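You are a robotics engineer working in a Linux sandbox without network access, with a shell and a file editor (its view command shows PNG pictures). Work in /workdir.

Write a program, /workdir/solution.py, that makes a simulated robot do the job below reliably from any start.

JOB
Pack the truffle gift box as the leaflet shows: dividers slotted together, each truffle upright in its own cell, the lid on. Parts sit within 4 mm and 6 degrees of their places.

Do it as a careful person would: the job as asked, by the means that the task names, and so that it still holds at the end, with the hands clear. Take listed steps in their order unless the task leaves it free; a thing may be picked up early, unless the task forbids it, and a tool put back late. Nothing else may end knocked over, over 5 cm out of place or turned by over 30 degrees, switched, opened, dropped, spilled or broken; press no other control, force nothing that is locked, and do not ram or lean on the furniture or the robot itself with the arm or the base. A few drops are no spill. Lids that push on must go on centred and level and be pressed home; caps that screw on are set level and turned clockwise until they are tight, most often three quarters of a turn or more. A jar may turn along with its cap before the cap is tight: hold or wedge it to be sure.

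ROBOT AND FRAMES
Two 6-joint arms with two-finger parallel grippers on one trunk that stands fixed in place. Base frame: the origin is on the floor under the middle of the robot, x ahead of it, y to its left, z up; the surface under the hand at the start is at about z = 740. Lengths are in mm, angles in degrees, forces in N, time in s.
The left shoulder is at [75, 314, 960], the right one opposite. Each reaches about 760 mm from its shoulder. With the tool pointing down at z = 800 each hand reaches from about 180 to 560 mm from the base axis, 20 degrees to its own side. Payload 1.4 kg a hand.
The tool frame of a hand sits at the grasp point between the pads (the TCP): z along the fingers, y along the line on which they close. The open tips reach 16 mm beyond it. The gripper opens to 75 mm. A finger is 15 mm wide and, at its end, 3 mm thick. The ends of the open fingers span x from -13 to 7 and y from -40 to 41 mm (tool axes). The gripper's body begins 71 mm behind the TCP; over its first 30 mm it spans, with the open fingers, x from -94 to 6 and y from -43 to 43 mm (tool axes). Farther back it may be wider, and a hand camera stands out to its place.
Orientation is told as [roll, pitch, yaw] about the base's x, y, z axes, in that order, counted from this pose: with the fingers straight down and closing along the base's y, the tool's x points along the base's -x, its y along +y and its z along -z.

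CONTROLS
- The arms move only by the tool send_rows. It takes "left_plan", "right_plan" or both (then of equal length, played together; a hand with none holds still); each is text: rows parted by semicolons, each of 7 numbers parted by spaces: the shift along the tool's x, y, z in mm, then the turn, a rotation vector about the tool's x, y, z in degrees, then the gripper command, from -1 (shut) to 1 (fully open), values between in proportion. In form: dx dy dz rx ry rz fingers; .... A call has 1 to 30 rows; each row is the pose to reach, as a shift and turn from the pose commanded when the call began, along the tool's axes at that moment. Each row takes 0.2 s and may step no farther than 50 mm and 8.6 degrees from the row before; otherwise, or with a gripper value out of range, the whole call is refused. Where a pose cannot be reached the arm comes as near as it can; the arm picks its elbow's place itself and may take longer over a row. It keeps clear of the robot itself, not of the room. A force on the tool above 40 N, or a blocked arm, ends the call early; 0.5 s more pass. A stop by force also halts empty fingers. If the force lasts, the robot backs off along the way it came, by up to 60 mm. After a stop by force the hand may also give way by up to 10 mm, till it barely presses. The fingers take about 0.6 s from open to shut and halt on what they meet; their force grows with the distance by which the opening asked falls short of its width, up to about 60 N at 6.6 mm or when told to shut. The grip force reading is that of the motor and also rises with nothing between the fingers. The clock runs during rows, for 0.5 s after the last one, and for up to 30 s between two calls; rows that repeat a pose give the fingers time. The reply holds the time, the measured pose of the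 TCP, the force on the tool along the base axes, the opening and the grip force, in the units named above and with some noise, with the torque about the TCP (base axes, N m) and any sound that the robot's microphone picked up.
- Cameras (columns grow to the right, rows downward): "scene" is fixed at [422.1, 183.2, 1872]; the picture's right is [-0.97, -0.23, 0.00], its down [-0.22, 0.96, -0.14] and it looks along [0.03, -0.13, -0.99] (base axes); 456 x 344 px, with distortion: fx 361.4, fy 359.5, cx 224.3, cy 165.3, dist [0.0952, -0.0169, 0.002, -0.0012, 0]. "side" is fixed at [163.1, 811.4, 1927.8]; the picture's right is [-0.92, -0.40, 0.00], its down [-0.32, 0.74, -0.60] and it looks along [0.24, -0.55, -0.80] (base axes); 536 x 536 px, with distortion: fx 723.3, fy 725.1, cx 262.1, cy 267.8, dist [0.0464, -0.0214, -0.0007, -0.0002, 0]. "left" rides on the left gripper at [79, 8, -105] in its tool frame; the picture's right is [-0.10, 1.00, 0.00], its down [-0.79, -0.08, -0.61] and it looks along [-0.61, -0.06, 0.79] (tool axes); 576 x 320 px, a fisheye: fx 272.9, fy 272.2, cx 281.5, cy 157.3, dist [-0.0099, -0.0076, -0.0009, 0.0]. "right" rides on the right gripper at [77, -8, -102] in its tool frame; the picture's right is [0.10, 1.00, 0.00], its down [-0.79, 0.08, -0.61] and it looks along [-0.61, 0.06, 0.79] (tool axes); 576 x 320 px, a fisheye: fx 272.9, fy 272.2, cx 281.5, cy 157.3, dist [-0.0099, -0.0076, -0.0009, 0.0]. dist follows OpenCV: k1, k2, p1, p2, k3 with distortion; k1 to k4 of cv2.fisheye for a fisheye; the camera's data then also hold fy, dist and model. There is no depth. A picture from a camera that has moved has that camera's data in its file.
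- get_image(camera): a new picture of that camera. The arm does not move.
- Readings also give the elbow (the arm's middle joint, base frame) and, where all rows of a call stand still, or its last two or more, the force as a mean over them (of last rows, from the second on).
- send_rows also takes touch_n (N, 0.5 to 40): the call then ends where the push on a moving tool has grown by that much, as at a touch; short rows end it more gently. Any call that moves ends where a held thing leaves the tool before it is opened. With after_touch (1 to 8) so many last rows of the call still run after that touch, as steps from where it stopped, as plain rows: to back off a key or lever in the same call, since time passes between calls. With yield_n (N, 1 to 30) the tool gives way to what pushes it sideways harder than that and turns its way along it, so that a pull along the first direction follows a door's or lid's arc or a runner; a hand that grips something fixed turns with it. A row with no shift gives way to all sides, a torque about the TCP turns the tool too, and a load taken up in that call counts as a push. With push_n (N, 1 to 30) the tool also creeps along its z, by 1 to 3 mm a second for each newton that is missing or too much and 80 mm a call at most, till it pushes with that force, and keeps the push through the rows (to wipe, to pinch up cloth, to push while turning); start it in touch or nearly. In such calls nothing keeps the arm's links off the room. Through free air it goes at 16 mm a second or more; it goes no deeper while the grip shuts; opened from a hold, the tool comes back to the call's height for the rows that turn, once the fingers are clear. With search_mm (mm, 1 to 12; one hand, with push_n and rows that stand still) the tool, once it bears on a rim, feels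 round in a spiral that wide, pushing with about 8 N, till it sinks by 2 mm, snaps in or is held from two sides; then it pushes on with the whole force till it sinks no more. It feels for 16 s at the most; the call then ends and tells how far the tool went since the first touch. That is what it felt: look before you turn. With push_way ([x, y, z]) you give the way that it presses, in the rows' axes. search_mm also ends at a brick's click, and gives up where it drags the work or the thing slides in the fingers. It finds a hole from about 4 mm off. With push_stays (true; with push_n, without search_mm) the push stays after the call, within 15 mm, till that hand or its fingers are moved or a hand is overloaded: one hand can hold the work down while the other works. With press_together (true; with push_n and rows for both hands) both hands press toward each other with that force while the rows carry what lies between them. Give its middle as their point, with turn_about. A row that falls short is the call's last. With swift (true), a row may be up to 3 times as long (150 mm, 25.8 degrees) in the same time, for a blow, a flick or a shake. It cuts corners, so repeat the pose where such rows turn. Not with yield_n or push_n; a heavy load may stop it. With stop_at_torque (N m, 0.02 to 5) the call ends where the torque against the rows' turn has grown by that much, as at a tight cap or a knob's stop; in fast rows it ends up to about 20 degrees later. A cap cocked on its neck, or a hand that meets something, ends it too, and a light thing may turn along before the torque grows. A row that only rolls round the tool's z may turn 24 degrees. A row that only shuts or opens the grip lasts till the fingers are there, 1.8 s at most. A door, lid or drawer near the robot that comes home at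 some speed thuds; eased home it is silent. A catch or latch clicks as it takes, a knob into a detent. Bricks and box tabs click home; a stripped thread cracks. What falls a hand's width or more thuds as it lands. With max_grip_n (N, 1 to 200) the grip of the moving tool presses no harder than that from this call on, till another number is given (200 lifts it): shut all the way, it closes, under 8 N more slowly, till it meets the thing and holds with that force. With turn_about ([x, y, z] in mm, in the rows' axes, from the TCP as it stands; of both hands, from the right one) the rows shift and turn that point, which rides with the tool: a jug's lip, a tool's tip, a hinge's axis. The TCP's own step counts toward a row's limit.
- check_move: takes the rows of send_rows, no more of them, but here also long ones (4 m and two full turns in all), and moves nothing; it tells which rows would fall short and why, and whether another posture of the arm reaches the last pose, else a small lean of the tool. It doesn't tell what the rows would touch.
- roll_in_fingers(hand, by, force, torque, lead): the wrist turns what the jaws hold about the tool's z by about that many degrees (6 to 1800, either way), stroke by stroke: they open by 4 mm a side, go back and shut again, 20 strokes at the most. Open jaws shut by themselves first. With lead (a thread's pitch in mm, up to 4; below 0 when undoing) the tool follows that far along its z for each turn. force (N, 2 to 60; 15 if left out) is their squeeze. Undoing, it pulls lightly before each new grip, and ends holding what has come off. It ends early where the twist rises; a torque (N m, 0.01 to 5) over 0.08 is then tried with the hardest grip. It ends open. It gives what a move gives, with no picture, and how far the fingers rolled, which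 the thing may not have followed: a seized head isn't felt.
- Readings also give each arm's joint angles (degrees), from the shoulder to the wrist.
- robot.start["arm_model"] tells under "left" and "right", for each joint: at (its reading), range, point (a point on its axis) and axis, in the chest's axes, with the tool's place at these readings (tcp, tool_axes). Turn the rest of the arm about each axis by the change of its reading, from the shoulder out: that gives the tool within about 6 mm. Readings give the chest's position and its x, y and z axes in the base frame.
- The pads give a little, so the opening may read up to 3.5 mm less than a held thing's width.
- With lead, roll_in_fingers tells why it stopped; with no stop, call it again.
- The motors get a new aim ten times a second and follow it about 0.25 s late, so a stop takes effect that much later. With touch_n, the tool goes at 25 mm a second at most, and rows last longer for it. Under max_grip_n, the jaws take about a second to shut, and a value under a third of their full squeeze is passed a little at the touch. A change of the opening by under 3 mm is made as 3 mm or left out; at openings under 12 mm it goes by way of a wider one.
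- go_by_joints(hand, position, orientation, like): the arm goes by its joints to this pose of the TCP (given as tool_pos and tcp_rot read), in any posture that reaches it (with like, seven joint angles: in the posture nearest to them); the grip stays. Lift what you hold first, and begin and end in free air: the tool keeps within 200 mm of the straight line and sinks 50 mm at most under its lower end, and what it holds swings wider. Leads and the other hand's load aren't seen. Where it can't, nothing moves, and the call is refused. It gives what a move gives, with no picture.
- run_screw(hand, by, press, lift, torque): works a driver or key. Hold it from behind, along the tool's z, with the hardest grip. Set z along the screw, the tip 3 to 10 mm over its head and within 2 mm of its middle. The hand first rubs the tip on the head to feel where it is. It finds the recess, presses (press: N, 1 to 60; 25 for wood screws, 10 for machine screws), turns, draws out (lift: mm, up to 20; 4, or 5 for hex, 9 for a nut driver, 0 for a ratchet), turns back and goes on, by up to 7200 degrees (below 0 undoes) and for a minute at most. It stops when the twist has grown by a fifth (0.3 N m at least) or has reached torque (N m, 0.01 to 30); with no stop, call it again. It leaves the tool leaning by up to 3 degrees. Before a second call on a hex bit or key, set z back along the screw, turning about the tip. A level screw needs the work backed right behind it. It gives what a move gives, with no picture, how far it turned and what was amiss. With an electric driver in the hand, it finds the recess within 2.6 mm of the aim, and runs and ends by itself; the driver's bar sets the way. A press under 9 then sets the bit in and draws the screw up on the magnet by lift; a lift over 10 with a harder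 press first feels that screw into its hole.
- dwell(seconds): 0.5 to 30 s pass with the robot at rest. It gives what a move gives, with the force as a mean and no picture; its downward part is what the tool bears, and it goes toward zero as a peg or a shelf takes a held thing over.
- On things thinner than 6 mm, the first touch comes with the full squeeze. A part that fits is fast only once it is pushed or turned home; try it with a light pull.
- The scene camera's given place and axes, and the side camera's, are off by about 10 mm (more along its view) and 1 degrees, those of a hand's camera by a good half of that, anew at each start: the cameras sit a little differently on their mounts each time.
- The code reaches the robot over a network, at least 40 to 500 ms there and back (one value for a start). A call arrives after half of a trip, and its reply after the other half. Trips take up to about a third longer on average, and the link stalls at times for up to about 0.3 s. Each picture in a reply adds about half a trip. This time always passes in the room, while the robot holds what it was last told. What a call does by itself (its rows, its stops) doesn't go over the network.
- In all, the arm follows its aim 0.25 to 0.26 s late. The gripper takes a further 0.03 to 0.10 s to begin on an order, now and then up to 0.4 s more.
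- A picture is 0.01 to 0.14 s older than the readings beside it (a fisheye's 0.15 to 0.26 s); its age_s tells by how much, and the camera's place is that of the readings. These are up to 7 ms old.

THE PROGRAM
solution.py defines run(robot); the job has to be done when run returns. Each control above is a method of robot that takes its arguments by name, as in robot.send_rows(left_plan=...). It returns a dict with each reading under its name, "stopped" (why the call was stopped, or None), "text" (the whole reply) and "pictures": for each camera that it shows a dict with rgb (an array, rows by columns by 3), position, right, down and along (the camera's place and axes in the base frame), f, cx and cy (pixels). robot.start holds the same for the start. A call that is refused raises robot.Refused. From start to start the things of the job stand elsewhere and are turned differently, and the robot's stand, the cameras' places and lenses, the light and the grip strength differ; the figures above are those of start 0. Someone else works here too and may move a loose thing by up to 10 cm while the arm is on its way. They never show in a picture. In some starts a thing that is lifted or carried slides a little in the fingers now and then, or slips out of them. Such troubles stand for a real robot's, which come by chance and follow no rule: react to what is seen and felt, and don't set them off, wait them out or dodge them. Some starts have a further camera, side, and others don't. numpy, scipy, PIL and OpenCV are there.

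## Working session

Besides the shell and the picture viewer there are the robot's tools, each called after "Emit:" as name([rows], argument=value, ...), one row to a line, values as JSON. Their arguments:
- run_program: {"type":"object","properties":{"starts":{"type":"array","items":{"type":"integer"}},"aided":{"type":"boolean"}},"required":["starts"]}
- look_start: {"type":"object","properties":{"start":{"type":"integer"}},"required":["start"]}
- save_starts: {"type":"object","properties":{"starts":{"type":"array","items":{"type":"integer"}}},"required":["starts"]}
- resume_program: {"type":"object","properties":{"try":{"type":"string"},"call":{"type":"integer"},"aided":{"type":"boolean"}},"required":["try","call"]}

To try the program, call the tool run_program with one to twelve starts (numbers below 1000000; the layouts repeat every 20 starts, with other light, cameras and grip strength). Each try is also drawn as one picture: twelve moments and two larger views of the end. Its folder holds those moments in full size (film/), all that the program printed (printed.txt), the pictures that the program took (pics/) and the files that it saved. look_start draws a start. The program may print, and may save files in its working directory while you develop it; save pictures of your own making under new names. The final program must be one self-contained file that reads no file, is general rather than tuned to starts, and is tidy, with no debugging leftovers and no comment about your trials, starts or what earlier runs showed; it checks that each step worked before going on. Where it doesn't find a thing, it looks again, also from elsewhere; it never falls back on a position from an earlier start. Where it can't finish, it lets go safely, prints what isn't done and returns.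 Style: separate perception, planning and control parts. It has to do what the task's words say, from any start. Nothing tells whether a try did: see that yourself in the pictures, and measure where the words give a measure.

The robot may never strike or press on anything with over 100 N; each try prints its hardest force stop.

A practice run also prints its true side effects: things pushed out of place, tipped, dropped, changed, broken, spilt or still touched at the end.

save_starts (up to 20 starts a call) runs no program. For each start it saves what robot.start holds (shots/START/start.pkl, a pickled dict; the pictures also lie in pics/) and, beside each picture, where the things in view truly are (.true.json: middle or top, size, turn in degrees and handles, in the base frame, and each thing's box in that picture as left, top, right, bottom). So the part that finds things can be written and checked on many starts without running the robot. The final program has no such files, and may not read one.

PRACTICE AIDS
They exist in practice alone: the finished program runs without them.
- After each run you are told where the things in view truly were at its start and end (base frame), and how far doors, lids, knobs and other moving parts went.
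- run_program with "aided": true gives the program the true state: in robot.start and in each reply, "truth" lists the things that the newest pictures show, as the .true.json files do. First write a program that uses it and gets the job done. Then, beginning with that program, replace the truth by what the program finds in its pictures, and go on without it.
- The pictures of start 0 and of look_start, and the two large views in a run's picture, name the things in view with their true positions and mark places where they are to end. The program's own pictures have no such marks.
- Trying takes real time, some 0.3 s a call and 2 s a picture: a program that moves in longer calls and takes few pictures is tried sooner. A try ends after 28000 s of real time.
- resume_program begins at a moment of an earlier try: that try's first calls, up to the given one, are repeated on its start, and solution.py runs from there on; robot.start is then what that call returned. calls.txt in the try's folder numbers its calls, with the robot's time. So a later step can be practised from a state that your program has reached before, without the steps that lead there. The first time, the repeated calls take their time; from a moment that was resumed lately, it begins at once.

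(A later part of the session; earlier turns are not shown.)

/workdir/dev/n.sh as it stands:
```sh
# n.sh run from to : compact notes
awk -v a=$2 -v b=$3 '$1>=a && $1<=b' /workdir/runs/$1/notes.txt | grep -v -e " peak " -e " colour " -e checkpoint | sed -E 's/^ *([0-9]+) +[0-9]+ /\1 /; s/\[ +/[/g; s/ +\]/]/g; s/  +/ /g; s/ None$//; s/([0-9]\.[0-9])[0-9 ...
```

Emit:
run_program(starts=[4000,4001,4002,4003,4004,4005,4006,4008,4011,4012,4013,4014], aided=true)

```text
start 4000: the program ran to its end; ended at 561 s after 346 calls; force stops 0; side effects: none; picture: runs/056_start4000/film.png
truly, at the start (base frame, mm): gift box middle [569.0, -40.0, 759.0], turned -92.0 degrees; long divider middle [658.0, 350.0, 759.0], turned -90.0 degrees; long divider middle [698.0, 350.0, 759.0], turned -90.0 degrees; short divider middle [448.0, -275.0, 759.0], turned -90.0 degrees; short divider middle [483.0, -275.0, 759.0], turned -90.0 degrees; short divider middle [518.0, -275.0, 759.0], turned -90.0 degrees; carob truffle middle [468.0, 437.0, 763.0], turned -90.0 degrees; carob truffle middle [468.0, 379.0, 763.0], turned -90.0 degrees; carob truffle middle [468.0, 321.0, 763.0], turned -90.0 degrees; carob truffle middle [468.0, 263.0, 763.0], turned -90.0 degrees; coconut truffle middle [528.0, 437.0, 763.0], turned -90.0 degrees; coconut truffle middle [528.0, 379.0, 763.0], turned -90.0 degrees; coconut truffle middle [528.0, 321.0, 763.0], turned -90.0 degrees; coconut truffle middle [528.0, 263.0, 763.0], turned -90.0 degrees; raspberry truffle middle [588.0, 437.0, 763.0], turned -90.0 degrees; raspberry truffle middle [588.0, 379.0, 763.0], turned -90.0 degrees
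truly, at the end (base frame, mm): gift box middle [408.0, 22.0, 759.0], turned -87.0 degrees; long divider middle [429.0, 23.0, 756.0], turned -88.0 degrees; long divider middle [387.0, 20.0, 756.0], turned -88.0 degrees; short divider middle [408.0, 22.0, 756.0], turned -177.0 degrees; short divider middle [409.0, -20.0, 756.0], turned -177.0 degrees; short divider middle [407.0, 64.0, 756.0], turned -177.0 degrees; carob truffle middle [338.0, 436.0, 763.0], turned -93.0 degrees; carob truffle middle [335.0, 378.0, 763.0], turned -93.0 degrees; carob truffle middle [332.0, 320.0, 763.0], turned -93.0 degrees; carob truffle middle [329.0, 262.0, 763.0], turned -93.0 degrees; coconut truffle middle [398.0, 433.0, 763.0], turned -93.0 degrees; coconut truffle middle [395.0, 375.0, 763.0], turned -93.0 degrees; coconut truffle middle [392.0, 317.0, 763.0], turned -93.0 degrees; coconut truffle middle [389.0, 259.0, 763.0], turned -93.0 degrees; raspberry truffle middle [458.0, 430.0, 763.0], turned -93.0 degrees; raspberry truffle middle [454.0, 372.0, 763.0], turned -93.0 degrees
case {'kind': np.str_('long divider'), 'share': 0.48680012003369744, 'skip': 1}
dropped at row 2 5 [420.53  31.84 843.52] [(427, 21, 773, -82, 12), (580, 344, 759, -92, 0), (448, -275, 759, -90, 0), (483, -275, 759, -90, 0), (518, -275, 759, -90, 0)]
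Trouble (place a long divider): practice drop
undone []

start 4001: the program ran to its end; ended at 296 s after 175 calls; force stops 0; side effects: none; picture: runs/056_start4001/film.png
truly, at the start (base frame, mm): gift box middle [564.0, -2.0, 759.0], turned -119.0 degrees; long divider middle [658.0, 350.0, 759.0], turned -90.0 degrees; long divider middle [698.0, 350.0, 759.0], turned -90.0 degrees; short divider middle [448.0, -275.0, 759.0], turned -90.0 degrees; short divider middle [483.0, -275.0, 759.0], turned -90.0 degrees; short divider middle [518.0, -275.0, 759.0], turned -90.0 degrees; carob truffle middle [468.0, 437.0, 763.0], turned -90.0 degrees; carob truffle middle [468.0, 379.0, 763.0], turned -90.0 degrees; carob truffle middle [468.0, 321.0, 763.0], turned -90.0 degrees; carob truffle middle [468.0, 263.0, 763.0], turned -90.0 degrees; coconut truffle middle [528.0, 437.0, 763.0], turned -90.0 degrees; coconut truffle middle [528.0, 379.0, 763.0], turned -90.0 degrees; coconut truffle middle [528.0, 321.0, 763.0], turned -90.0 degrees; coconut truffle middle [528.0, 263.0, 763.0], turned -90.0 degrees; raspberry truffle middle [588.0, 437.0, 763.0], turned -90.0 degrees; raspberry truffle middle [588.0, 379.0, 763.0], turned -90.0 degrees
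truly, at the end (base frame, mm): gift box middle [408.0, 4.0, 759.0], turned -89.0 degrees; long divider middle [387.0, 4.0, 756.0], turned -89.0 degrees; long divider middle [484.0, 208.0, 748.0], turned -82.0 degrees; short divider middle [448.0, -275.0, 759.0], turned -90.0 degrees; short divider middle [483.0, -275.0, 759.0], turned -90.0 degrees; short divider middle [518.0, -275.0, 759.0], turned -90.0 degrees; carob truffle middle [338.0, 440.0, 763.0], turned -92.0 degrees; carob truffle middle [336.0, 382.0, 763.0], turned -92.0 degrees; carob truffle middle [334.0, 324.0, 763.0], turned -92.0 degrees; carob truffle middle [332.0, 266.0, 763.0], turned -92.0 degrees; coconut truffle middle [398.0, 438.0, 763.0], turned -92.0 degrees; coconut truffle middle [396.0, 380.0, 763.0], turned -92.0 degrees; coconut truffle middle [394.0, 322.0, 763.0], turned -92.0 degrees; coconut truffle middle [392.0, 264.0, 763.0], turned -92.0 degrees; raspberry truffle middle [458.0, 436.0, 763.0], turned -92.0 degrees; raspberry truffle middle [456.0, 378.0, 763.0], turned -92.0 degrees
case {'kind': np.str_('long divider'), 'share': 0.5125026153046361, 'skip': 1}
Trouble (calibrate the right arm): the looks at the box don't agree
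dropped at row 6 12 [480.42 179.81 846.09] [(387, 4, 756, -89, 0), (484, 208, 748, -82, 91), (448, -275, 759, -90, 0), (483, -275, 759, -90, 0), (518, -275, 759, -90, 0)]
Trouble (place a long divider): practice drop
Trouble (place a long divider): the long divider lies flat, where it can't be taken by its faces
Trouble (place a long divider): the long divider lies flat, where it can't be taken by its faces
undone ['place a long divider', 'place a short divider', 'place a short divider', 'place a short divider']

start 4002: the program ran to its end; ended at 319 s after 151 calls; force stops 0; side effects: none; picture: runs/056_start4002/film.png
truly, at the start (base frame, mm): gift box middle [565.0, 20.0, 759.0], turned -83.0 degrees; long divider middle [658.0, 350.0, 759.0], turned -90.0 degrees; long divider middle [698.0, 350.0, 759.0], turned -90.0 degrees; short divider middle [448.0, -275.0, 759.0], turned -90.0 degrees; short divider middle [483.0, -275.0, 759.0], turned -90.0 degrees; short divider middle [518.0, -275.0, 759.0], turned -90.0 degrees; carob truffle middle [468.0, 437.0, 763.0], turned -90.0 degrees; carob truffle middle [468.0, 379.0, 763.0], turned -90.0 degrees; carob truffle middle [468.0, 321.0, 763.0], turned -90.0 degrees; carob truffle middle [468.0, 263.0, 763.0], turned -90.0 degrees; coconut truffle middle [528.0, 437.0, 763.0], turned -90.0 degrees; coconut truffle middle [528.0, 379.0, 763.0], turned -90.0 degrees; coconut truffle middle [528.0, 321.0, 763.0], turned -90.0 degrees; coconut truffle middle [528.0, 263.0, 763.0], turned -90.0 degrees; raspberry truffle middle [588.0, 437.0, 763.0], turned -90.0 degrees; raspberry truffle middle [588.0, 379.0, 763.0], turned -90.0 degrees
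truly, at the end (base frame, mm): gift box middle [401.0, 17.0, 759.0], turned -90.0 degrees; long divider middle [422.0, 17.0, 756.0], turned -90.0 degrees; long divider middle [494.0, 188.0, 747.0], turned -89.0 degrees; short divider middle [448.0, -275.0, 759.0], turned -90.0 degrees; short divider middle [483.0, -275.0, 759.0], turned -90.0 degrees; short divider middle [518.0, -275.0, 759.0], turned -90.0 degrees; carob truffle middle [342.0, 436.0, 763.0], turned -92.0 degrees; carob truffle middle [340.0, 378.0, 763.0], turned -92.0 degrees; carob truffle middle [339.0, 320.0, 763.0], turned -92.0 degrees; carob truffle middle [337.0, 262.0, 763.0], turned -92.0 degrees; coconut truffle middle [402.0, 435.0, 763.0], turned -92.0 degrees; coconut truffle middle [400.0, 377.0, 763.0], turned -92.0 degrees; coconut truffle middle [399.0, 319.0, 763.0], turned -92.0 degrees; coconut truffle middle [397.0, 261.0, 763.0], turned -92.0 degrees; raspberry truffle middle [462.0, 433.0, 763.0], turned -92.0 degrees; raspberry truffle middle [460.0, 375.0, 763.0], turned -92.0 degrees
case {'kind': np.str_('long divider'), 'share': 0.5557705968387947, 'skip': 1}
dropped at row 7 12 [436.02 145.98 845.14] [(422, 17, 756, -90, 0), (494, 188, 747, -89, 90), (448, -275, 759, -90, 0), (483, -275, 759, -90, 0), (518, -275, 759, -90, 0)]
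Trouble (place a long divider): practice drop
Trouble (place a long divider): the long divider lies flat, where it can't be taken by its faces
Trouble (place a long divider): the long divider lies flat, where it can't be taken by its faces
undone ['place a long divider', 'place a short divider', 'place a short divider', 'place a short divider']

start 4003: the program ran to its end; ended at 480 s after 291 calls; force stops 0; side effects: none; picture: runs/056_start4003/film.png
truly, at the start (base frame, mm): gift box middle [548.0, 41.0, 759.0], turned -105.0 degrees; long divider middle [658.0, 350.0, 759.0], turned -90.0 degrees; long divider middle [698.0, 350.0, 759.0], turned -90.0 degrees; short divider middle [448.0, -275.0, 759.0], turned -90.0 degrees; short divider middle [483.0, -275.0, 759.0], turned -90.0 degrees; short divider middle [518.0, -275.0, 759.0], turned -90.0 degrees; carob truffle middle [468.0, 437.0, 763.0], turned -90.0 degrees; carob truffle middle [468.0, 379.0, 763.0], turned -90.0 degrees; carob truffle middle [468.0, 321.0, 763.0], turned -90.0 degrees; carob truffle middle [468.0, 263.0, 763.0], turned -90.0 degrees; coconut truffle middle [528.0, 437.0, 763.0], turned -90.0 degrees; coconut truffle middle [528.0, 379.0, 763.0], turned -90.0 degrees; coconut truffle middle [528.0, 321.0, 763.0], turned -90.0 degrees; coconut truffle middle [528.0, 263.0, 763.0], turned -90.0 degrees; raspberry truffle middle [588.0, 437.0, 763.0], turned -90.0 degrees; raspberry truffle middle [588.0, 379.0, 763.0], turned -90.0 degrees
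truly, at the end (base frame, mm): gift box middle [405.0, 14.0, 759.0], turned -88.0 degrees; long divider middle [384.0, 13.0, 756.0], turned -88.0 degrees; long divider middle [426.0, 15.0, 756.0], turned -88.0 degrees; short divider middle [405.0, 14.0, 756.0], turned -179.0 degrees; short divider middle [404.0, 56.0, 756.0], turned -178.0 degrees; short divider middle [406.0, -29.0, 756.0], turned -179.0 degrees; carob truffle middle [338.0, 440.0, 763.0], turned -92.0 degrees; carob truffle middle [336.0, 382.0, 763.0], turned -92.0 degrees; carob truffle middle [335.0, 324.0, 763.0], turned -92.0 degrees; carob truffle middle [333.0, 266.0, 763.0], turned -92.0 degrees; coconut truffle middle [398.0, 439.0, 763.0], turned -92.0 degrees; coconut truffle middle [396.0, 381.0, 763.0], turned -92.0 degrees; coconut truffle middle [395.0, 323.0, 763.0], turned -92.0 degrees; coconut truffle middle [393.0, 265.0, 763.0], turned -92.0 degrees; raspberry truffle middle [458.0, 437.0, 763.0], turned -92.0 degrees; raspberry truffle middle [456.0, 379.0, 763.0], turned -92.0 degrees
case {'kind': np.str_('long divider'), 'share': 0.4742887059211265, 'skip': 1}
dropped at row 5 11 [482.97 194.73 843.43] [(382, 13, 756, -88, 0), (514, 221, 759, -82, 6), (448, -275, 759, -90, 0), (483, -275, 759, -90, 0), (518, -275, 759, -90, 0)]
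Trouble (place a long divider): practice drop
undone []

start 4004: the program ran to its end; ended at 307 s after 159 calls; force stops 0; side effects: none; picture: runs/056_start4004/film.png
truly, at the start (base frame, mm): gift box middle [569.0, 76.0, 759.0], turned -87.0 degrees; long divider middle [658.0, 350.0, 759.0], turned -90.0 degrees; long divider middle [698.0, 350.0, 759.0], turned -90.0 degrees; short divider middle [448.0, -275.0, 759.0], turned -90.0 degrees; short divider middle [483.0, -275.0, 759.0], turned -90.0 degrees; short divider middle [518.0, -275.0, 759.0], turned -90.0 degrees; carob truffle middle [468.0, 437.0, 763.0], turned -90.0 degrees; carob truffle middle [468.0, 379.0, 763.0], turned -90.0 degrees; carob truffle middle [468.0, 321.0, 763.0], turned -90.0 degrees; carob truffle middle [468.0, 263.0, 763.0], turned -90.0 degrees; coconut truffle middle [528.0, 437.0, 763.0], turned -90.0 degrees; coconut truffle middle [528.0, 379.0, 763.0], turned -90.0 degrees; coconut truffle middle [528.0, 321.0, 763.0], turned -90.0 degrees; coconut truffle middle [528.0, 263.0, 763.0], turned -90.0 degrees; raspberry truffle middle [588.0, 437.0, 763.0], turned -90.0 degrees; raspberry truffle middle [588.0, 379.0, 763.0], turned -90.0 degrees
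truly, at the end (base frame, mm): gift box middle [417.0, 17.0, 759.0], turned -85.0 degrees; long divider middle [438.0, 19.0, 756.0], turned -85.0 degrees; long divider middle [485.0, 176.0, 746.0], turned -87.0 degrees; short divider middle [448.0, -275.0, 759.0], turned -90.0 degrees; short divider middle [483.0, -275.0, 759.0], turned -90.0 degrees; short divider middle [518.0, -275.0, 759.0], turned -90.0 degrees; carob truffle middle [343.0, 438.0, 763.0], turned -92.0 degrees; carob truffle middle [341.0, 380.0, 763.0], turned -92.0 degrees; carob truffle middle [340.0, 322.0, 763.0], turned -92.0 degrees; carob truffle middle [338.0, 264.0, 763.0], turned -92.0 degrees; coconut truffle middle [403.0, 436.0, 763.0], turned -92.0 degrees; coconut truffle middle [401.0, 378.0, 763.0], turned -92.0 degrees; coconut truffle middle [400.0, 320.0, 763.0], turned -92.0 degrees; coconut truffle middle [398.0, 262.0, 763.0], turned -92.0 degrees; raspberry truffle middle [463.0, 434.0, 763.0], turned -92.0 degrees; raspberry truffle middle [461.0, 376.0, 763.0], turned -92.0 degrees
case {'kind': np.str_('long divider'), 'share': 0.5653402677151484, 'skip': 1}
dropped at row 7 12 [450.39 141.84 844.87] [(438, 19, 756, -85, 0), (485, 176, 746, -87, 90), (448, -275, 759, -90, 0), (483, -275, 759, -90, 0), (518, -275, 759, -90, 0)]
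Trouble (place a long divider): practice drop
Trouble (place a long divider): the long divider lies flat, where it can't be taken by its faces
Trouble (place a long divider): the long divider lies flat, where it can't be taken by its faces
undone ['place a long divider', 'place a short divider', 'place a short divider', 'place a short divider']

start 4005: the program ran to its end; ended at 444 s after 292 calls; force stops 0; side effects: none; picture: runs/056_start4005/film.png
truly, at the start (base frame, mm): gift box middle [584.0, 2.0, 759.0], turned -65.0 degrees; long divider middle [649.0, 358.0, 759.0], turned -90.0 degrees; long divider middle [689.0, 358.0, 759.0], turned -90.0 degrees; short divider middle [448.0, -275.0, 759.0], turned -90.0 degrees; short divider middle [483.0, -275.0, 759.0], turned -90.0 degrees; short divider middle [518.0, -275.0, 759.0], turned -90.0 degrees; carob truffle middle [459.0, 446.0, 763.0], turned -90.0 degrees; carob truffle middle [459.0, 388.0, 763.0], turned -90.0 degrees; carob truffle middle [458.0, 330.0, 763.0], turned -90.0 degrees; carob truffle middle [458.0, 272.0, 763.0], turned -90.0 degrees; coconut truffle middle [519.0, 445.0, 763.0], turned -90.0 degrees; coconut truffle middle [519.0, 387.0, 763.0], turned -90.0 degrees; coconut truffle middle [518.0, 329.0, 763.0], turned -90.0 degrees; coconut truffle middle [518.0, 271.0, 763.0], turned -90.0 degrees; raspberry truffle middle [579.0, 445.0, 763.0], turned -90.0 degrees; raspberry truffle middle [579.0, 387.0, 763.0], turned -90.0 degrees
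truly, at the end (base frame, mm): gift box middle [407.0, 12.0, 759.0], turned -90.0 degrees; long divider middle [429.0, 13.0, 756.0], turned -90.0 degrees; long divider middle [386.0, 12.0, 756.0], turned -90.0 degrees; short divider middle [407.0, 12.0, 756.0], turned -180.0 degrees; short divider middle [408.0, -30.0, 756.0], turned -180.0 degrees; short divider middle [408.0, 55.0, 756.0], turned -180.0 degrees; carob truffle middle [336.0, 446.0, 763.0], turned -92.0 degrees; carob truffle middle [334.0, 388.0, 763.0], turned -92.0 degrees; carob truffle middle [332.0, 330.0, 763.0], turned -92.0 degrees; carob truffle middle [331.0, 272.0, 763.0], turned -92.0 degrees; coconut truffle middle [396.0, 444.0, 763.0], turned -92.0 degrees; coconut truffle middle [394.0, 386.0, 763.0], turned -92.0 degrees; coconut truffle middle [392.0, 328.0, 763.0], turned -92.0 degrees; coconut truffle middle [391.0, 270.0, 763.0], turned -92.0 degrees; raspberry truffle middle [456.0, 442.0, 763.0], turned -92.0 degrees; raspberry truffle middle [454.0, 384.0, 763.0], turned -92.0 degrees
case {'kind': np.str_('long divider'), 'share': 0.4120140899934215, 'skip': 1}
dropped at row 5 12 [471.48 208.35 845.  ] [(427, 11, 756, -90, 0), (505, 243, 759, -84, 0), (448, -275, 759, -90, 0), (483, -275, 759, -90, 0), (518, -275, 759, -90, 0)]
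Trouble (place a long divider): practice drop
undone []

start 4006: the program ran to its end; ended at 433 s after 274 calls; force stops 0; side effects: none; picture: runs/056_start4006/film.png
truly, at the start (base frame, mm): gift box middle [566.0, -10.0, 759.0], turned -113.0 degrees; long divider middle [658.0, 350.0, 759.0], turned -90.0 degrees; long divider middle [698.0, 350.0, 759.0], turned -90.0 degrees; short divider middle [448.0, -275.0, 759.0], turned -90.0 degrees; short divider middle [483.0, -275.0, 759.0], turned -90.0 degrees; short divider middle [518.0, -275.0, 759.0], turned -90.0 degrees; carob truffle middle [468.0, 437.0, 763.0], turned -90.0 degrees; carob truffle middle [468.0, 379.0, 763.0], turned -90.0 degrees; carob truffle middle [468.0, 321.0, 763.0], turned -90.0 degrees; carob truffle middle [468.0, 263.0, 763.0], turned -90.0 degrees; coconut truffle middle [528.0, 437.0, 763.0], turned -90.0 degrees; coconut truffle middle [528.0, 379.0, 763.0], turned -90.0 degrees; coconut truffle middle [528.0, 321.0, 763.0], turned -90.0 degrees; coconut truffle middle [528.0, 263.0, 763.0], turned -90.0 degrees; raspberry truffle middle [588.0, 437.0, 763.0], turned -90.0 degrees; raspberry truffle middle [588.0, 379.0, 763.0], turned -90.0 degrees
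truly, at the end (base frame, mm): gift box middle [413.0, 6.0, 759.0], turned -87.0 degrees; long divider middle [392.0, 6.0, 756.0], turned -87.0 degrees; long divider middle [435.0, 8.0, 756.0], turned -87.0 degrees; short divider middle [413.0, 7.0, 756.0], turned -178.0 degrees; short divider middle [412.0, 50.0, 756.0], turned -177.0 degrees; short divider middle [499.0, -216.0, 753.0], turned -86.0 degrees; carob truffle middle [332.0, 437.0, 763.0], turned -92.0 degrees; carob truffle middle [330.0, 379.0, 763.0], turned -92.0 degrees; carob truffle middle [328.0, 321.0, 763.0], turned -92.0 degrees; carob truffle middle [327.0, 263.0, 763.0], turned -92.0 degrees; coconut truffle middle [392.0, 436.0, 763.0], turned -92.0 degrees; coconut truffle middle [390.0, 378.0, 763.0], turned -92.0 degrees; coconut truffle middle [388.0, 320.0, 763.0], turned -92.0 degrees; coconut truffle middle [387.0, 262.0, 763.0], turned -92.0 degrees; raspberry truffle middle [452.0, 434.0, 763.0], turned -92.0 degrees; raspberry truffle middle [450.0, 376.0, 763.0], turned -92.0 degrees
case {'kind': np.str_('short divider'), 'share': 0.2956272094816157, 'skip': 2}
dropped at row 3 9 [ 467.38 -151.47  844.17] [(392, 6, 756, -87, 0), (435, 8, 756, -87, 0), (413, 7, 756, -178, 0), (412, 50, 756, -177, 0), (499, -216, 753, -86, 67)]
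Trouble (place a short divider): practice drop
Trouble (place a short divider): the short divider lies flat, where it can't be taken by its faces
Trouble (place a short divider): the short divider lies flat, where it can't be taken by its faces
undone ['place a short divider']

start 4008: the program ran to its end; ended at 451 s after 288 calls; force stops 0; side effects: none; picture: runs/056_start4008/film.png
truly, at the start (base frame, mm): gift box middle [546.0, 52.0, 759.0], turned -80.0 degrees; long divider middle [653.0, 345.0, 759.0], turned -92.0 degrees; long divider middle [693.0, 344.0, 759.0], turned -92.0 degrees; short divider middle [448.0, -275.0, 759.0], turned -90.0 degrees; short divider middle [483.0, -275.0, 759.0], turned -90.0 degrees; short divider middle [518.0, -275.0, 759.0], turned -90.0 degrees; carob truffle middle [466.0, 438.0, 763.0], turned -92.0 degrees; carob truffle middle [464.0, 380.0, 763.0], turned -92.0 degrees; carob truffle middle [462.0, 322.0, 763.0], turned -92.0 degrees; carob truffle middle [461.0, 264.0, 763.0], turned -92.0 degrees; coconut truffle middle [526.0, 436.0, 763.0], turned -92.0 degrees; coconut truffle middle [524.0, 378.0, 763.0], turned -92.0 degrees; coconut truffle middle [522.0, 320.0, 763.0], turned -92.0 degrees; coconut truffle middle [521.0, 262.0, 763.0], turned -92.0 degrees; raspberry truffle middle [586.0, 434.0, 763.0], turned -92.0 degrees; raspberry truffle middle [584.0, 376.0, 763.0], turned -92.0 degrees
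truly, at the end (base frame, mm): gift box middle [407.0, 22.0, 759.0], turned -91.0 degrees; long divider middle [429.0, 22.0, 756.0], turned -91.0 degrees; long divider middle [386.0, 23.0, 756.0], turned -91.0 degrees; short divider middle [407.0, 22.0, 756.0], turned 178.0 degrees; short divider middle [407.0, -20.0, 756.0], turned 178.0 degrees; short divider middle [409.0, 65.0, 756.0], turned 179.0 degrees; carob truffle middle [345.0, 440.0, 763.0], turned -94.0 degrees; carob truffle middle [341.0, 382.0, 763.0], turned -94.0 degrees; carob truffle middle [337.0, 324.0, 763.0], turned -94.0 degrees; carob truffle middle [333.0, 266.0, 763.0], turned -94.0 degrees; coconut truffle middle [405.0, 435.0, 763.0], turned -94.0 degrees; coconut truffle middle [401.0, 377.0, 763.0], turned -94.0 degrees; coconut truffle middle [397.0, 320.0, 763.0], turned -94.0 degrees; coconut truffle middle [393.0, 262.0, 763.0], turned -94.0 degrees; raspberry truffle middle [465.0, 431.0, 763.0], turned -94.0 degrees; raspberry truffle middle [461.0, 373.0, 763.0], turned -94.0 degrees
case {'kind': np.str_('long divider'), 'share': 0.6009976176586012, 'skip': 1}
dropped at row 7 11 [427.68 123.83 842.12] [(428, 21, 756, -91, 0), (468, 159, 756, -80, 3), (448, -275, 759, -90, 0), (483, -275, 759, -90, 0), (518, -275, 759, -90, 0)]
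Trouble (place a long divider): practice drop
undone []

start 4011: the program ran to its end; ended at 464 s after 289 calls; force stops 0; side effects: none; picture: runs/056_start4011/film.png
truly, at the start (base frame, mm): gift box middle [564.0, -16.0, 759.0], turned -63.0 degrees; long divider middle [658.0, 350.0, 759.0], turned -90.0 degrees; long divider middle [698.0, 350.0, 759.0], turned -90.0 degrees; short divider middle [448.0, -275.0, 759.0], turned -90.0 degrees; short divider middle [483.0, -275.0, 759.0], turned -90.0 degrees; short divider middle [518.0, -275.0, 759.0], turned -90.0 degrees; carob truffle middle [468.0, 437.0, 763.0], turned -90.0 degrees; carob truffle middle [468.0, 379.0, 763.0], turned -90.0 degrees; carob truffle middle [468.0, 321.0, 763.0], turned -90.0 degrees; carob truffle middle [468.0, 263.0, 763.0], turned -90.0 degrees; coconut truffle middle [528.0, 437.0, 763.0], turned -90.0 degrees; coconut truffle middle [528.0, 379.0, 763.0], turned -90.0 degrees; coconut truffle middle [528.0, 321.0, 763.0], turned -90.0 degrees; coconut truffle middle [528.0, 263.0, 763.0], turned -90.0 degrees; raspberry truffle middle [588.0, 437.0, 763.0], turned -90.0 degrees; raspberry truffle middle [588.0, 379.0, 763.0], turned -90.0 degrees
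truly, at the end (base frame, mm): gift box middle [411.0, 17.0, 759.0], turned -88.0 degrees; long divider middle [432.0, 18.0, 756.0], turned -88.0 degrees; long divider middle [389.0, 17.0, 756.0], turned -88.0 degrees; short divider middle [410.0, 18.0, 756.0], turned -178.0 degrees; short divider middle [411.0, -25.0, 756.0], turned -178.0 degrees; short divider middle [410.0, 61.0, 756.0], turned -178.0 degrees; carob truffle middle [348.0, 439.0, 763.0], turned -92.0 degrees; carob truffle middle [346.0, 381.0, 763.0], turned -92.0 degrees; carob truffle middle [345.0, 323.0, 763.0], turned -91.0 degrees; carob truffle middle [343.0, 265.0, 763.0], turned -91.0 degrees; coconut truffle middle [408.0, 437.0, 763.0], turned -92.0 degrees; coconut truffle middle [406.0, 379.0, 763.0], turned -92.0 degrees; coconut truffle middle [404.0, 321.0, 763.0], turned -91.0 degrees; coconut truffle middle [403.0, 263.0, 763.0], turned -91.0 degrees; raspberry truffle middle [467.0, 436.0, 763.0], turned -91.0 degrees; raspberry truffle middle [466.0, 378.0, 763.0], turned -92.0 degrees
case {'kind': np.str_('long divider'), 'share': 0.5320589215887286, 'skip': 1}
dropped at row 6 12 [462.09 177.26 843.2 ] [(431, 17, 756, -88, 0), (500, 213, 758, -80, 5), (448, -275, 759, -90, 0), (483, -275, 759, -90, 0), (518, -275, 759, -90, 0)]
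Trouble (place a long divider): practice drop
undone []

start 4012: the program ran to its end; ended at 416 s after 281 calls; force stops 0; side effects: none; picture: runs/056_start4012/film.png
truly, at the start (base frame, mm): gift box middle [570.0, 30.0, 759.0], turned -72.0 degrees; long divider middle [658.0, 350.0, 759.0], turned -90.0 degrees; long divider middle [698.0, 350.0, 759.0], turned -90.0 degrees; short divider middle [448.0, -275.0, 759.0], turned -90.0 degrees; short divider middle [483.0, -275.0, 759.0], turned -90.0 degrees; short divider middle [518.0, -275.0, 759.0], turned -90.0 degrees; carob truffle middle [468.0, 437.0, 763.0], turned -90.0 degrees; carob truffle middle [468.0, 379.0, 763.0], turned -90.0 degrees; carob truffle middle [468.0, 321.0, 763.0], turned -90.0 degrees; carob truffle middle [468.0, 263.0, 763.0], turned -90.0 degrees; coconut truffle middle [528.0, 437.0, 763.0], turned -90.0 degrees; coconut truffle middle [528.0, 379.0, 763.0], turned -90.0 degrees; coconut truffle middle [528.0, 321.0, 763.0], turned -90.0 degrees; coconut truffle middle [528.0, 263.0, 763.0], turned -90.0 degrees; raspberry truffle middle [588.0, 437.0, 763.0], turned -90.0 degrees; raspberry truffle middle [588.0, 379.0, 763.0], turned -90.0 degrees
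truly, at the end (base frame, mm): gift box middle [406.0, 18.0, 759.0], turned -89.0 degrees; long divider middle [427.0, 18.0, 756.0], turned -89.0 degrees; long divider middle [385.0, 17.0, 756.0], turned -89.0 degrees; short divider middle [406.0, 18.0, 756.0], turned -179.0 degrees; short divider middle [407.0, -25.0, 756.0], turned -179.0 degrees; short divider middle [465.0, -150.0, 749.0], turned -143.0 degrees; carob truffle middle [347.0, 440.0, 763.0], turned -92.0 degrees; carob truffle middle [345.0, 382.0, 763.0], turned -92.0 degrees; carob truffle middle [343.0, 323.0, 763.0], turned -92.0 degrees; carob truffle middle [342.0, 265.0, 763.0], turned -92.0 degrees; coconut truffle middle [407.0, 438.0, 763.0], turned -92.0 degrees; coconut truffle middle [405.0, 380.0, 763.0], turned -92.0 degrees; coconut truffle middle [403.0, 322.0, 763.0], turned -92.0 degrees; coconut truffle middle [402.0, 264.0, 763.0], turned -92.0 degrees; raspberry truffle middle [467.0, 436.0, 763.0], turned -92.0 degrees; raspberry truffle middle [465.0, 378.0, 763.0], turned -92.0 degrees
case {'kind': np.str_('short divider'), 'share': 0.43380926877772874, 'skip': 2}
dropped at row 10 23 [ 464.55 -133.43  844.12] [(427, 18, 756, -89, 0), (385, 17, 756, -89, 0), (406, 18, 756, -179, 1), (407, -25, 756, -179, 0), (465, -150, 749, -143, 90)]
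Trouble (place a short divider): practice drop
Trouble (place a short divider): the short divider lies flat, where it can't be taken by its faces
Trouble (place a short divider): the short divider lies flat, where it can't be taken by its faces
undone ['place a short divider']

start 4013: the program ran to its end; ended at 452 s after 301 calls; force stops 0; side effects: none; picture: runs/056_start4013/film.png
truly, at the start (base frame, mm): gift box middle [558.0, 17.0, 759.0], turned -55.0 degrees; long divider middle [658.0, 350.0, 759.0], turned -90.0 degrees; long divider middle [698.0, 350.0, 759.0], turned -90.0 degrees; short divider middle [448.0, -275.0, 759.0], turned -90.0 degrees; short divider middle [483.0, -275.0, 759.0], turned -90.0 degrees; short divider middle [518.0, -275.0, 759.0], turned -90.0 degrees; carob truffle middle [468.0, 437.0, 763.0], turned -90.0 degrees; carob truffle middle [468.0, 379.0, 763.0], turned -90.0 degrees; carob truffle middle [468.0, 321.0, 763.0], turned -90.0 degrees; carob truffle middle [468.0, 263.0, 763.0], turned -90.0 degrees; coconut truffle middle [528.0, 437.0, 763.0], turned -90.0 degrees; coconut truffle middle [528.0, 379.0, 763.0], turned -90.0 degrees; coconut truffle middle [528.0, 321.0, 763.0], turned -90.0 degrees; coconut truffle middle [528.0, 263.0, 763.0], turned -90.0 degrees; raspberry truffle middle [588.0, 437.0, 763.0], turned -90.0 degrees; raspberry truffle middle [588.0, 379.0, 763.0], turned -90.0 degrees
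truly, at the end (base frame, mm): gift box middle [411.0, 23.0, 759.0], turned -88.0 degrees; long divider middle [433.0, 25.0, 756.0], turned -88.0 degrees; long divider middle [390.0, 23.0, 756.0], turned -88.0 degrees; short divider middle [412.0, 24.0, 756.0], turned -178.0 degrees; short divider middle [412.0, -18.0, 756.0], turned -178.0 degrees; short divider middle [481.0, -201.0, 755.0], turned -121.0 degrees; carob truffle middle [334.0, 436.0, 763.0], turned -91.0 degrees; carob truffle middle [333.0, 378.0, 763.0], turned -92.0 degrees; carob truffle middle [331.0, 320.0, 763.0], turned -91.0 degrees; carob truffle middle [330.0, 262.0, 763.0], turned -91.0 degrees; coconut truffle middle [394.0, 435.0, 763.0], turned -91.0 degrees; coconut truffle middle [393.0, 377.0, 763.0], turned -91.0 degrees; coconut truffle middle [391.0, 319.0, 763.0], turned -91.0 degrees; coconut truffle middle [390.0, 261.0, 763.0], turned -91.0 degrees; raspberry truffle middle [454.0, 433.0, 763.0], turned -91.0 degrees; raspberry truffle middle [452.0, 375.0, 763.0], turned -91.0 degrees
case {'kind': np.str_('short divider'), 'share': 0.2528868631804134, 'skip': 2}
Trouble (calibrate the right arm): the looks at the box don't agree
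dropped at row 6 23 [ 485.75 -190.95  846.3 ] [(433, 25, 756, -88, 0), (390, 23, 756, -88, 0), (412, 24, 756, -178, 0), (412, -18, 756, -178, 0), (481, -201, 755, -121, 95)]
Trouble (place a short divider): practice drop
Trouble (place a short divider): the short divider lies flat, where it can't be taken by its faces
Trouble (place a short divider): the short divider lies flat, where it can't be taken by its faces
undone ['place a short divider']

start 4014: the program ran to its end; ended at 483 s after 288 calls; force stops 0; side effects: none; picture: runs/056_start4014/film.png
truly, at the start (base frame, mm): gift box middle [556.0, 30.0, 759.0], turned -98.0 degrees; long divider middle [658.0, 350.0, 759.0], turned -90.0 degrees; long divider middle [698.0, 350.0, 759.0], turned -90.0 degrees; short divider middle [448.0, -275.0, 759.0], turned -90.0 degrees; short divider middle [483.0, -275.0, 759.0], turned -90.0 degrees; short divider middle [518.0, -275.0, 759.0], turned -90.0 degrees; carob truffle middle [468.0, 437.0, 763.0], turned -90.0 degrees; carob truffle middle [468.0, 379.0, 763.0], turned -90.0 degrees; carob truffle middle [468.0, 321.0, 763.0], turned -90.0 degrees; carob truffle middle [468.0, 263.0, 763.0], turned -90.0 degrees; coconut truffle middle [528.0, 437.0, 763.0], turned -90.0 degrees; coconut truffle middle [528.0, 379.0, 763.0], turned -90.0 degrees; coconut truffle middle [528.0, 321.0, 763.0], turned -90.0 degrees; coconut truffle middle [528.0, 263.0, 763.0], turned -90.0 degrees; raspberry truffle middle [588.0, 437.0, 763.0], turned -90.0 degrees; raspberry truffle middle [588.0, 379.0, 763.0], turned -90.0 degrees
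truly, at the end (base frame, mm): gift box middle [408.0, 14.0, 759.0], turned -88.0 degrees; long divider middle [387.0, 14.0, 756.0], turned -88.0 degrees; long divider middle [430.0, 15.0, 756.0], turned -89.0 degrees; short divider middle [409.0, 14.0, 756.0], turned -179.0 degrees; short divider middle [408.0, 57.0, 756.0], turned -178.0 degrees; short divider middle [410.0, -28.0, 756.0], turned -179.0 degrees; carob truffle middle [342.0, 439.0, 763.0], turned -92.0 degrees; carob truffle middle [340.0, 381.0, 763.0], turned -92.0 degrees; carob truffle middle [338.0, 323.0, 763.0], turned -92.0 degrees; carob truffle middle [336.0, 265.0, 763.0], turned -92.0 degrees; coconut truffle middle [402.0, 437.0, 763.0], turned -92.0 degrees; coconut truffle middle [400.0, 379.0, 763.0], turned -92.0 degrees; coconut truffle middle [398.0, 321.0, 763.0], turned -92.0 degrees; coconut truffle middle [396.0, 263.0, 763.0], turned -92.0 degrees; raspberry truffle middle [462.0, 435.0, 763.0], turned -92.0 degrees; raspberry truffle middle [460.0, 377.0, 763.0], turned -92.0 degrees
case {'kind': np.str_('long divider'), 'share': 0.5809060972360736, 'skip': 1}
dropped at row 6 11 [474.63 156.65 844.78] [(385, 13, 756, -89, 0), (507, 203, 758, -81, 5), (448, -275, 759, -90, 0), (483, -275, 759, -90, 0), (518, -275, 759, -90, 0)]
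Trouble (place a long divider): practice drop
undone []
```

```bash
cd /workdir; cat src/20_kin.py; grep -l "looks at the box don't agree" runs/0[45]*/printed.txt | tr '\n' ' '; echo; for s in 4001 4013; do grep -e " learn " -e "TROUBLE calib" runs/056_start$s/notes.txt | cut -c1-130; done; python - <<'E'
import glob,re
for r in sorted(glob.glob('/workdir/runs/056_*')):
    L=[l.split() for l in open(r+'/notes.txt')]
    s=[L[i][5] for i in range(len(L)-1) if L[i][2]=='fit' and L[i][4]=='divider' and L[i-1][2]=='locate' and L[i-1][4]=='box' and L[i-2][2]=='move' and any(l[2]=='locate' and l[4]=='box' for l in L[i-4:i-2])]
    print(r[-4:],s, [' '.join(l[3:]) for l in L if l[2]=='sought'][:1])
E
sh dev/n.sh 056_start4000 45 100 | grep -e offset -e level -e " card "
```

```text
class Kinematics:
    """The arm's chain: swing, shoulder, elbow, wrist pitch, wrist roll, tool spin."""

    UPPER, FORE, WRIST = 264.0, 252.24, 74.0
    TOOL = pose((-44.0, 0.0, -166.3), FINGERS_DOWN)
    LOW = np.array([-140.0, -80.0, 12.0, -250.0, -85.0, -115.0])
    HIGH = np.array([140.0, 115.0, 158.0, -80.0, 85.0, 115.0])

    def __init__(self, side):
        self.root = np.array([60.0, 300.0 * side, 960.0])

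    def frames(self, q):
        """The pose of each link at its joint, then that of the tool."""
        offsets = (self.root, (20, 0, 0), (0, 0, self.UPPER), (0, 0, self.FORE), (0, 0, -self.WRIST), (0, 0, 0))
        frames, T = [], np.eye(4)
        for k, (offset, axis) in enumerate(zip(offsets, JOINT_AXES)):
            T = T @ pose(offset, rot(q[..., k, None] * axis))
            frames.append(T)
        return frames + [T @ self.TOOL]

    def forward(self, q):
        return self.frames(q)[-1]

    def solve(self, T):
        """The joint angles for a tool pose, and how many mm the arm has to spare."""
        wrist = T @ inverse(self.TOOL)
        x, y, z = wrist[:3, 3] - self.root
        swing = np.degrees(np.arctan2(y, x))
        pitch, roll, spin = Rotation.from_matrix(rot([0, 0, -swing]) @ wrist[:3, :3]).as_euler("YXZ", degrees=True)
        out = np.hypot(x, y) - 20 + self.WRIST * np.sin(np.radians(pitch))
        up = z + self.WRIST * np.cos(np.radians(pitch))
        span = np.hypot(out, up)
        bend = np.arccos(np.clip((span ** 2 - self.UPPER ** 2 - self.FORE ** 2) / (2 * self.UPPER * self.FORE), -1, 1))
        shoulder = np.arctan2(out, up) - np.arctan2(self.FORE * np.sin(bend), self.UPPER + self.FORE * np.cos(bend))
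        shoulder, bend = np.degrees([shoulder, bend])
        return np.array([swing, shoulder, bend, pitch - shoulder - bend, roll, spin]), self.UPPER + self.FORE - span
runs/056_start4001/printed.txt runs/056_start4013/printed.txt 
  32   57 learn left [ -2.67   1.79  -0.31 -12.25   3.04   2.55  -0.02   0.01  -0.02] 0.67
  34   61 learn left [ -2.68   2.21   1.3  -12.22   2.05   2.55  -0.97  -1.02   1.63] 0.67
  36   65 learn left [ -2.68   2.03   1.02 -12.16   3.1    1.65   1.58  -0.54  -0.38] 1.24
  40   74 learn right [ 1.4   0.41 -0.08  5.25  3.08 -1.36 -0.   -0.   -0.  ] 0.35
  42   80 learn right [  3.97  -3.65 -33.1    7.64  -4.22  -1.43 -26.61  43.29 -33.27] 20.05
  42   80 TROUBLE calibrate the right arm the looks at the box don't agree
  61  131 learn right [ 1.44  0.45 -0.08  5.52  3.04 -1.24  0.    0.    0.  ] 0.36
  63  135 learn right [ 1.41  0.89  1.98  5.51  3.7  -1.92  0.68 -0.39  2.05] 1.20
  65  139 learn right [ 1.53  0.65  0.48  5.91  3.16 -1.96  0.5   0.1  -1.4 ] 1.81
  32   47 learn left [ 1.09 -1.92  0.35  7.3   1.45 -1.45  0.03 -0.02 -0.03] 0.48
  34   50 learn left [ 0.96 -1.91  0.26  6.77  2.05 -1.16 -0.21  0.22 -0.06] 0.48
  36   55 learn left [ 1.02 -2.    0.09  7.11  1.67 -2.02 -1.27  0.65 -0.06] 1.58
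  40   62 learn right [-1.64  0.    0.   -5.22 -4.66  1.98 -0.   -0.    0.  ] 0.41
  42   66 learn right [  4.53  -6.52 -52.7   -1.16 -10.16   2.05  80.81 -44.66 -53.49] 13.18
  42   66 TROUBLE calibrate the right arm the looks at the box don't agree
  61  100 learn right [-1.58  0.04 -0.   -4.97 -4.57  1.72 -0.01 -0.    0.01] 0.40
  63  104 learn right [-1.7   0.14  0.05 -4.89 -5.33  1.03  0.71  0.28  0.13] 0.57
  65  108 learn right [-1.64  0.12 -0.31 -4.82 -5.07  0.81 -0.48 -0.22 -0.34] 0.69
4000 ['0.24', '0.97', '0.98', '0.90', '0.99', '1.00', '0.98'] ['0.89 [425.56 7.89 773.39] -82.61 0.02 [(427, 21, 773, -82, 12)]']
4001 ['0.89', '0.19', '0.22'] ['0.99 [485.94 214.66 746.95] 98.25 89.52 [(484, 208, 748, -82, 91)]']
4002 ['0.99', '0.08', '0.06'] ['1.00 [494.57 182.66 746.95] 90.53 87.65 [(494, 188, 747, -89, 90)]']
4003 ['0.89', '0.23', '0.96', '0.99', '0.99', '1.00'] ['0.94 [516.53 224.38 756.25] 98.42 -6.99 [(514, 221, 759, -82, 6)]']
4004 ['0.96', '0.08', '0.11'] ['0.98 [487.47 170.34 744.4 ] 92.43 86.94 [(485, 176, 746, -87, 90)]']
4005 ['0.98', '0.03', '0.93', '0.98', '1.00', '1.00'] ['0.97 [506.7 245.56 758.49] 95.35 -2.46 [(505, 243, 759, -84, 0)]']
4006 ['0.80', '0.98', '0.99', '0.97', '0.22', '0.23'] ['0.99 [ 495.45 -217.07 753.19] 93.33 -66.51 [(499, -216, 753, -86, 67)]']
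4008 ['0.97', '0.13', '0.90', '0.97', '1.00', '0.96'] ['0.96 [468.79 151.25 753.98] 99.75 -2.61 [(468, 159, 756, -80, 3)]']
4011 ['0.98', '0.06', '0.90', '0.99', '1.00', '1.00'] ['0.94 [499.72 209.79 757.91] 98.99 -3.54 [(500, 213, 758, -80, 5)]']
4012 ['0.97', '0.98', '0.99', '1.00', '0.17', '0.17'] ['1.00 [ 467.13 -148.67 749.39] 37.71 89.78 [(465, -150, 749, -143, 90)]']
4013 ['0.97', '0.96', '0.99', '1.00', '0.21', '0.18'] ['1.00 [ 482.56 -206.41 755.48] 58.36 86.10 [(481, -201, 755, -121, 95)]']
4014 ['0.96', '0.22', '0.97', '0.98', '0.98', '0.99'] ['0.90 [511.94 202.44 757.51] 97.88 -3.18 [(507, 203, 758, -81, 5)]']
73 card -0.7 32.5 38.77
75 level [-0. -0.0 2.6 0.4 -0.0 -0.] [(429, 23, 756, -63, 0)]
81 offset [0.6 -0.6 4.3 -0.3 -0.0 0.4] [(408, 20, 759, -87, 0)] [(428, 21, 785, -87, 0)]
83 offset [0.0 -0.8 -0.6 -0.0 -0.0 -0.2] [(408, 20, 759, -87, 0)] [(428, 22, 780, -87, 0)]
85 offset [-0.3 -1.3 -2.1 -0.0 -0.0 -0.2] [(408, 20, 759, -87, 0)] [(428, 22, 778, -87, 0)]
87 offset [1.0 0.2 2.2 0.1 -0.2 -0.2] [(408, 20, 759, -87, 0)] [(429, 21, 783, -87, 1)]
89 offset [0.8 1.3 1.1 0.2 0.0 0.0] [(408, 20, 759, -87, 0)] [(430, 21, 782, -87, 1)]
100 offset [-0.2 -0.8 4.1 0.5 -0.0 0.0] [(408, 20, 759, -87, 0)] [(429, 21, 756, -87, 0)]
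```

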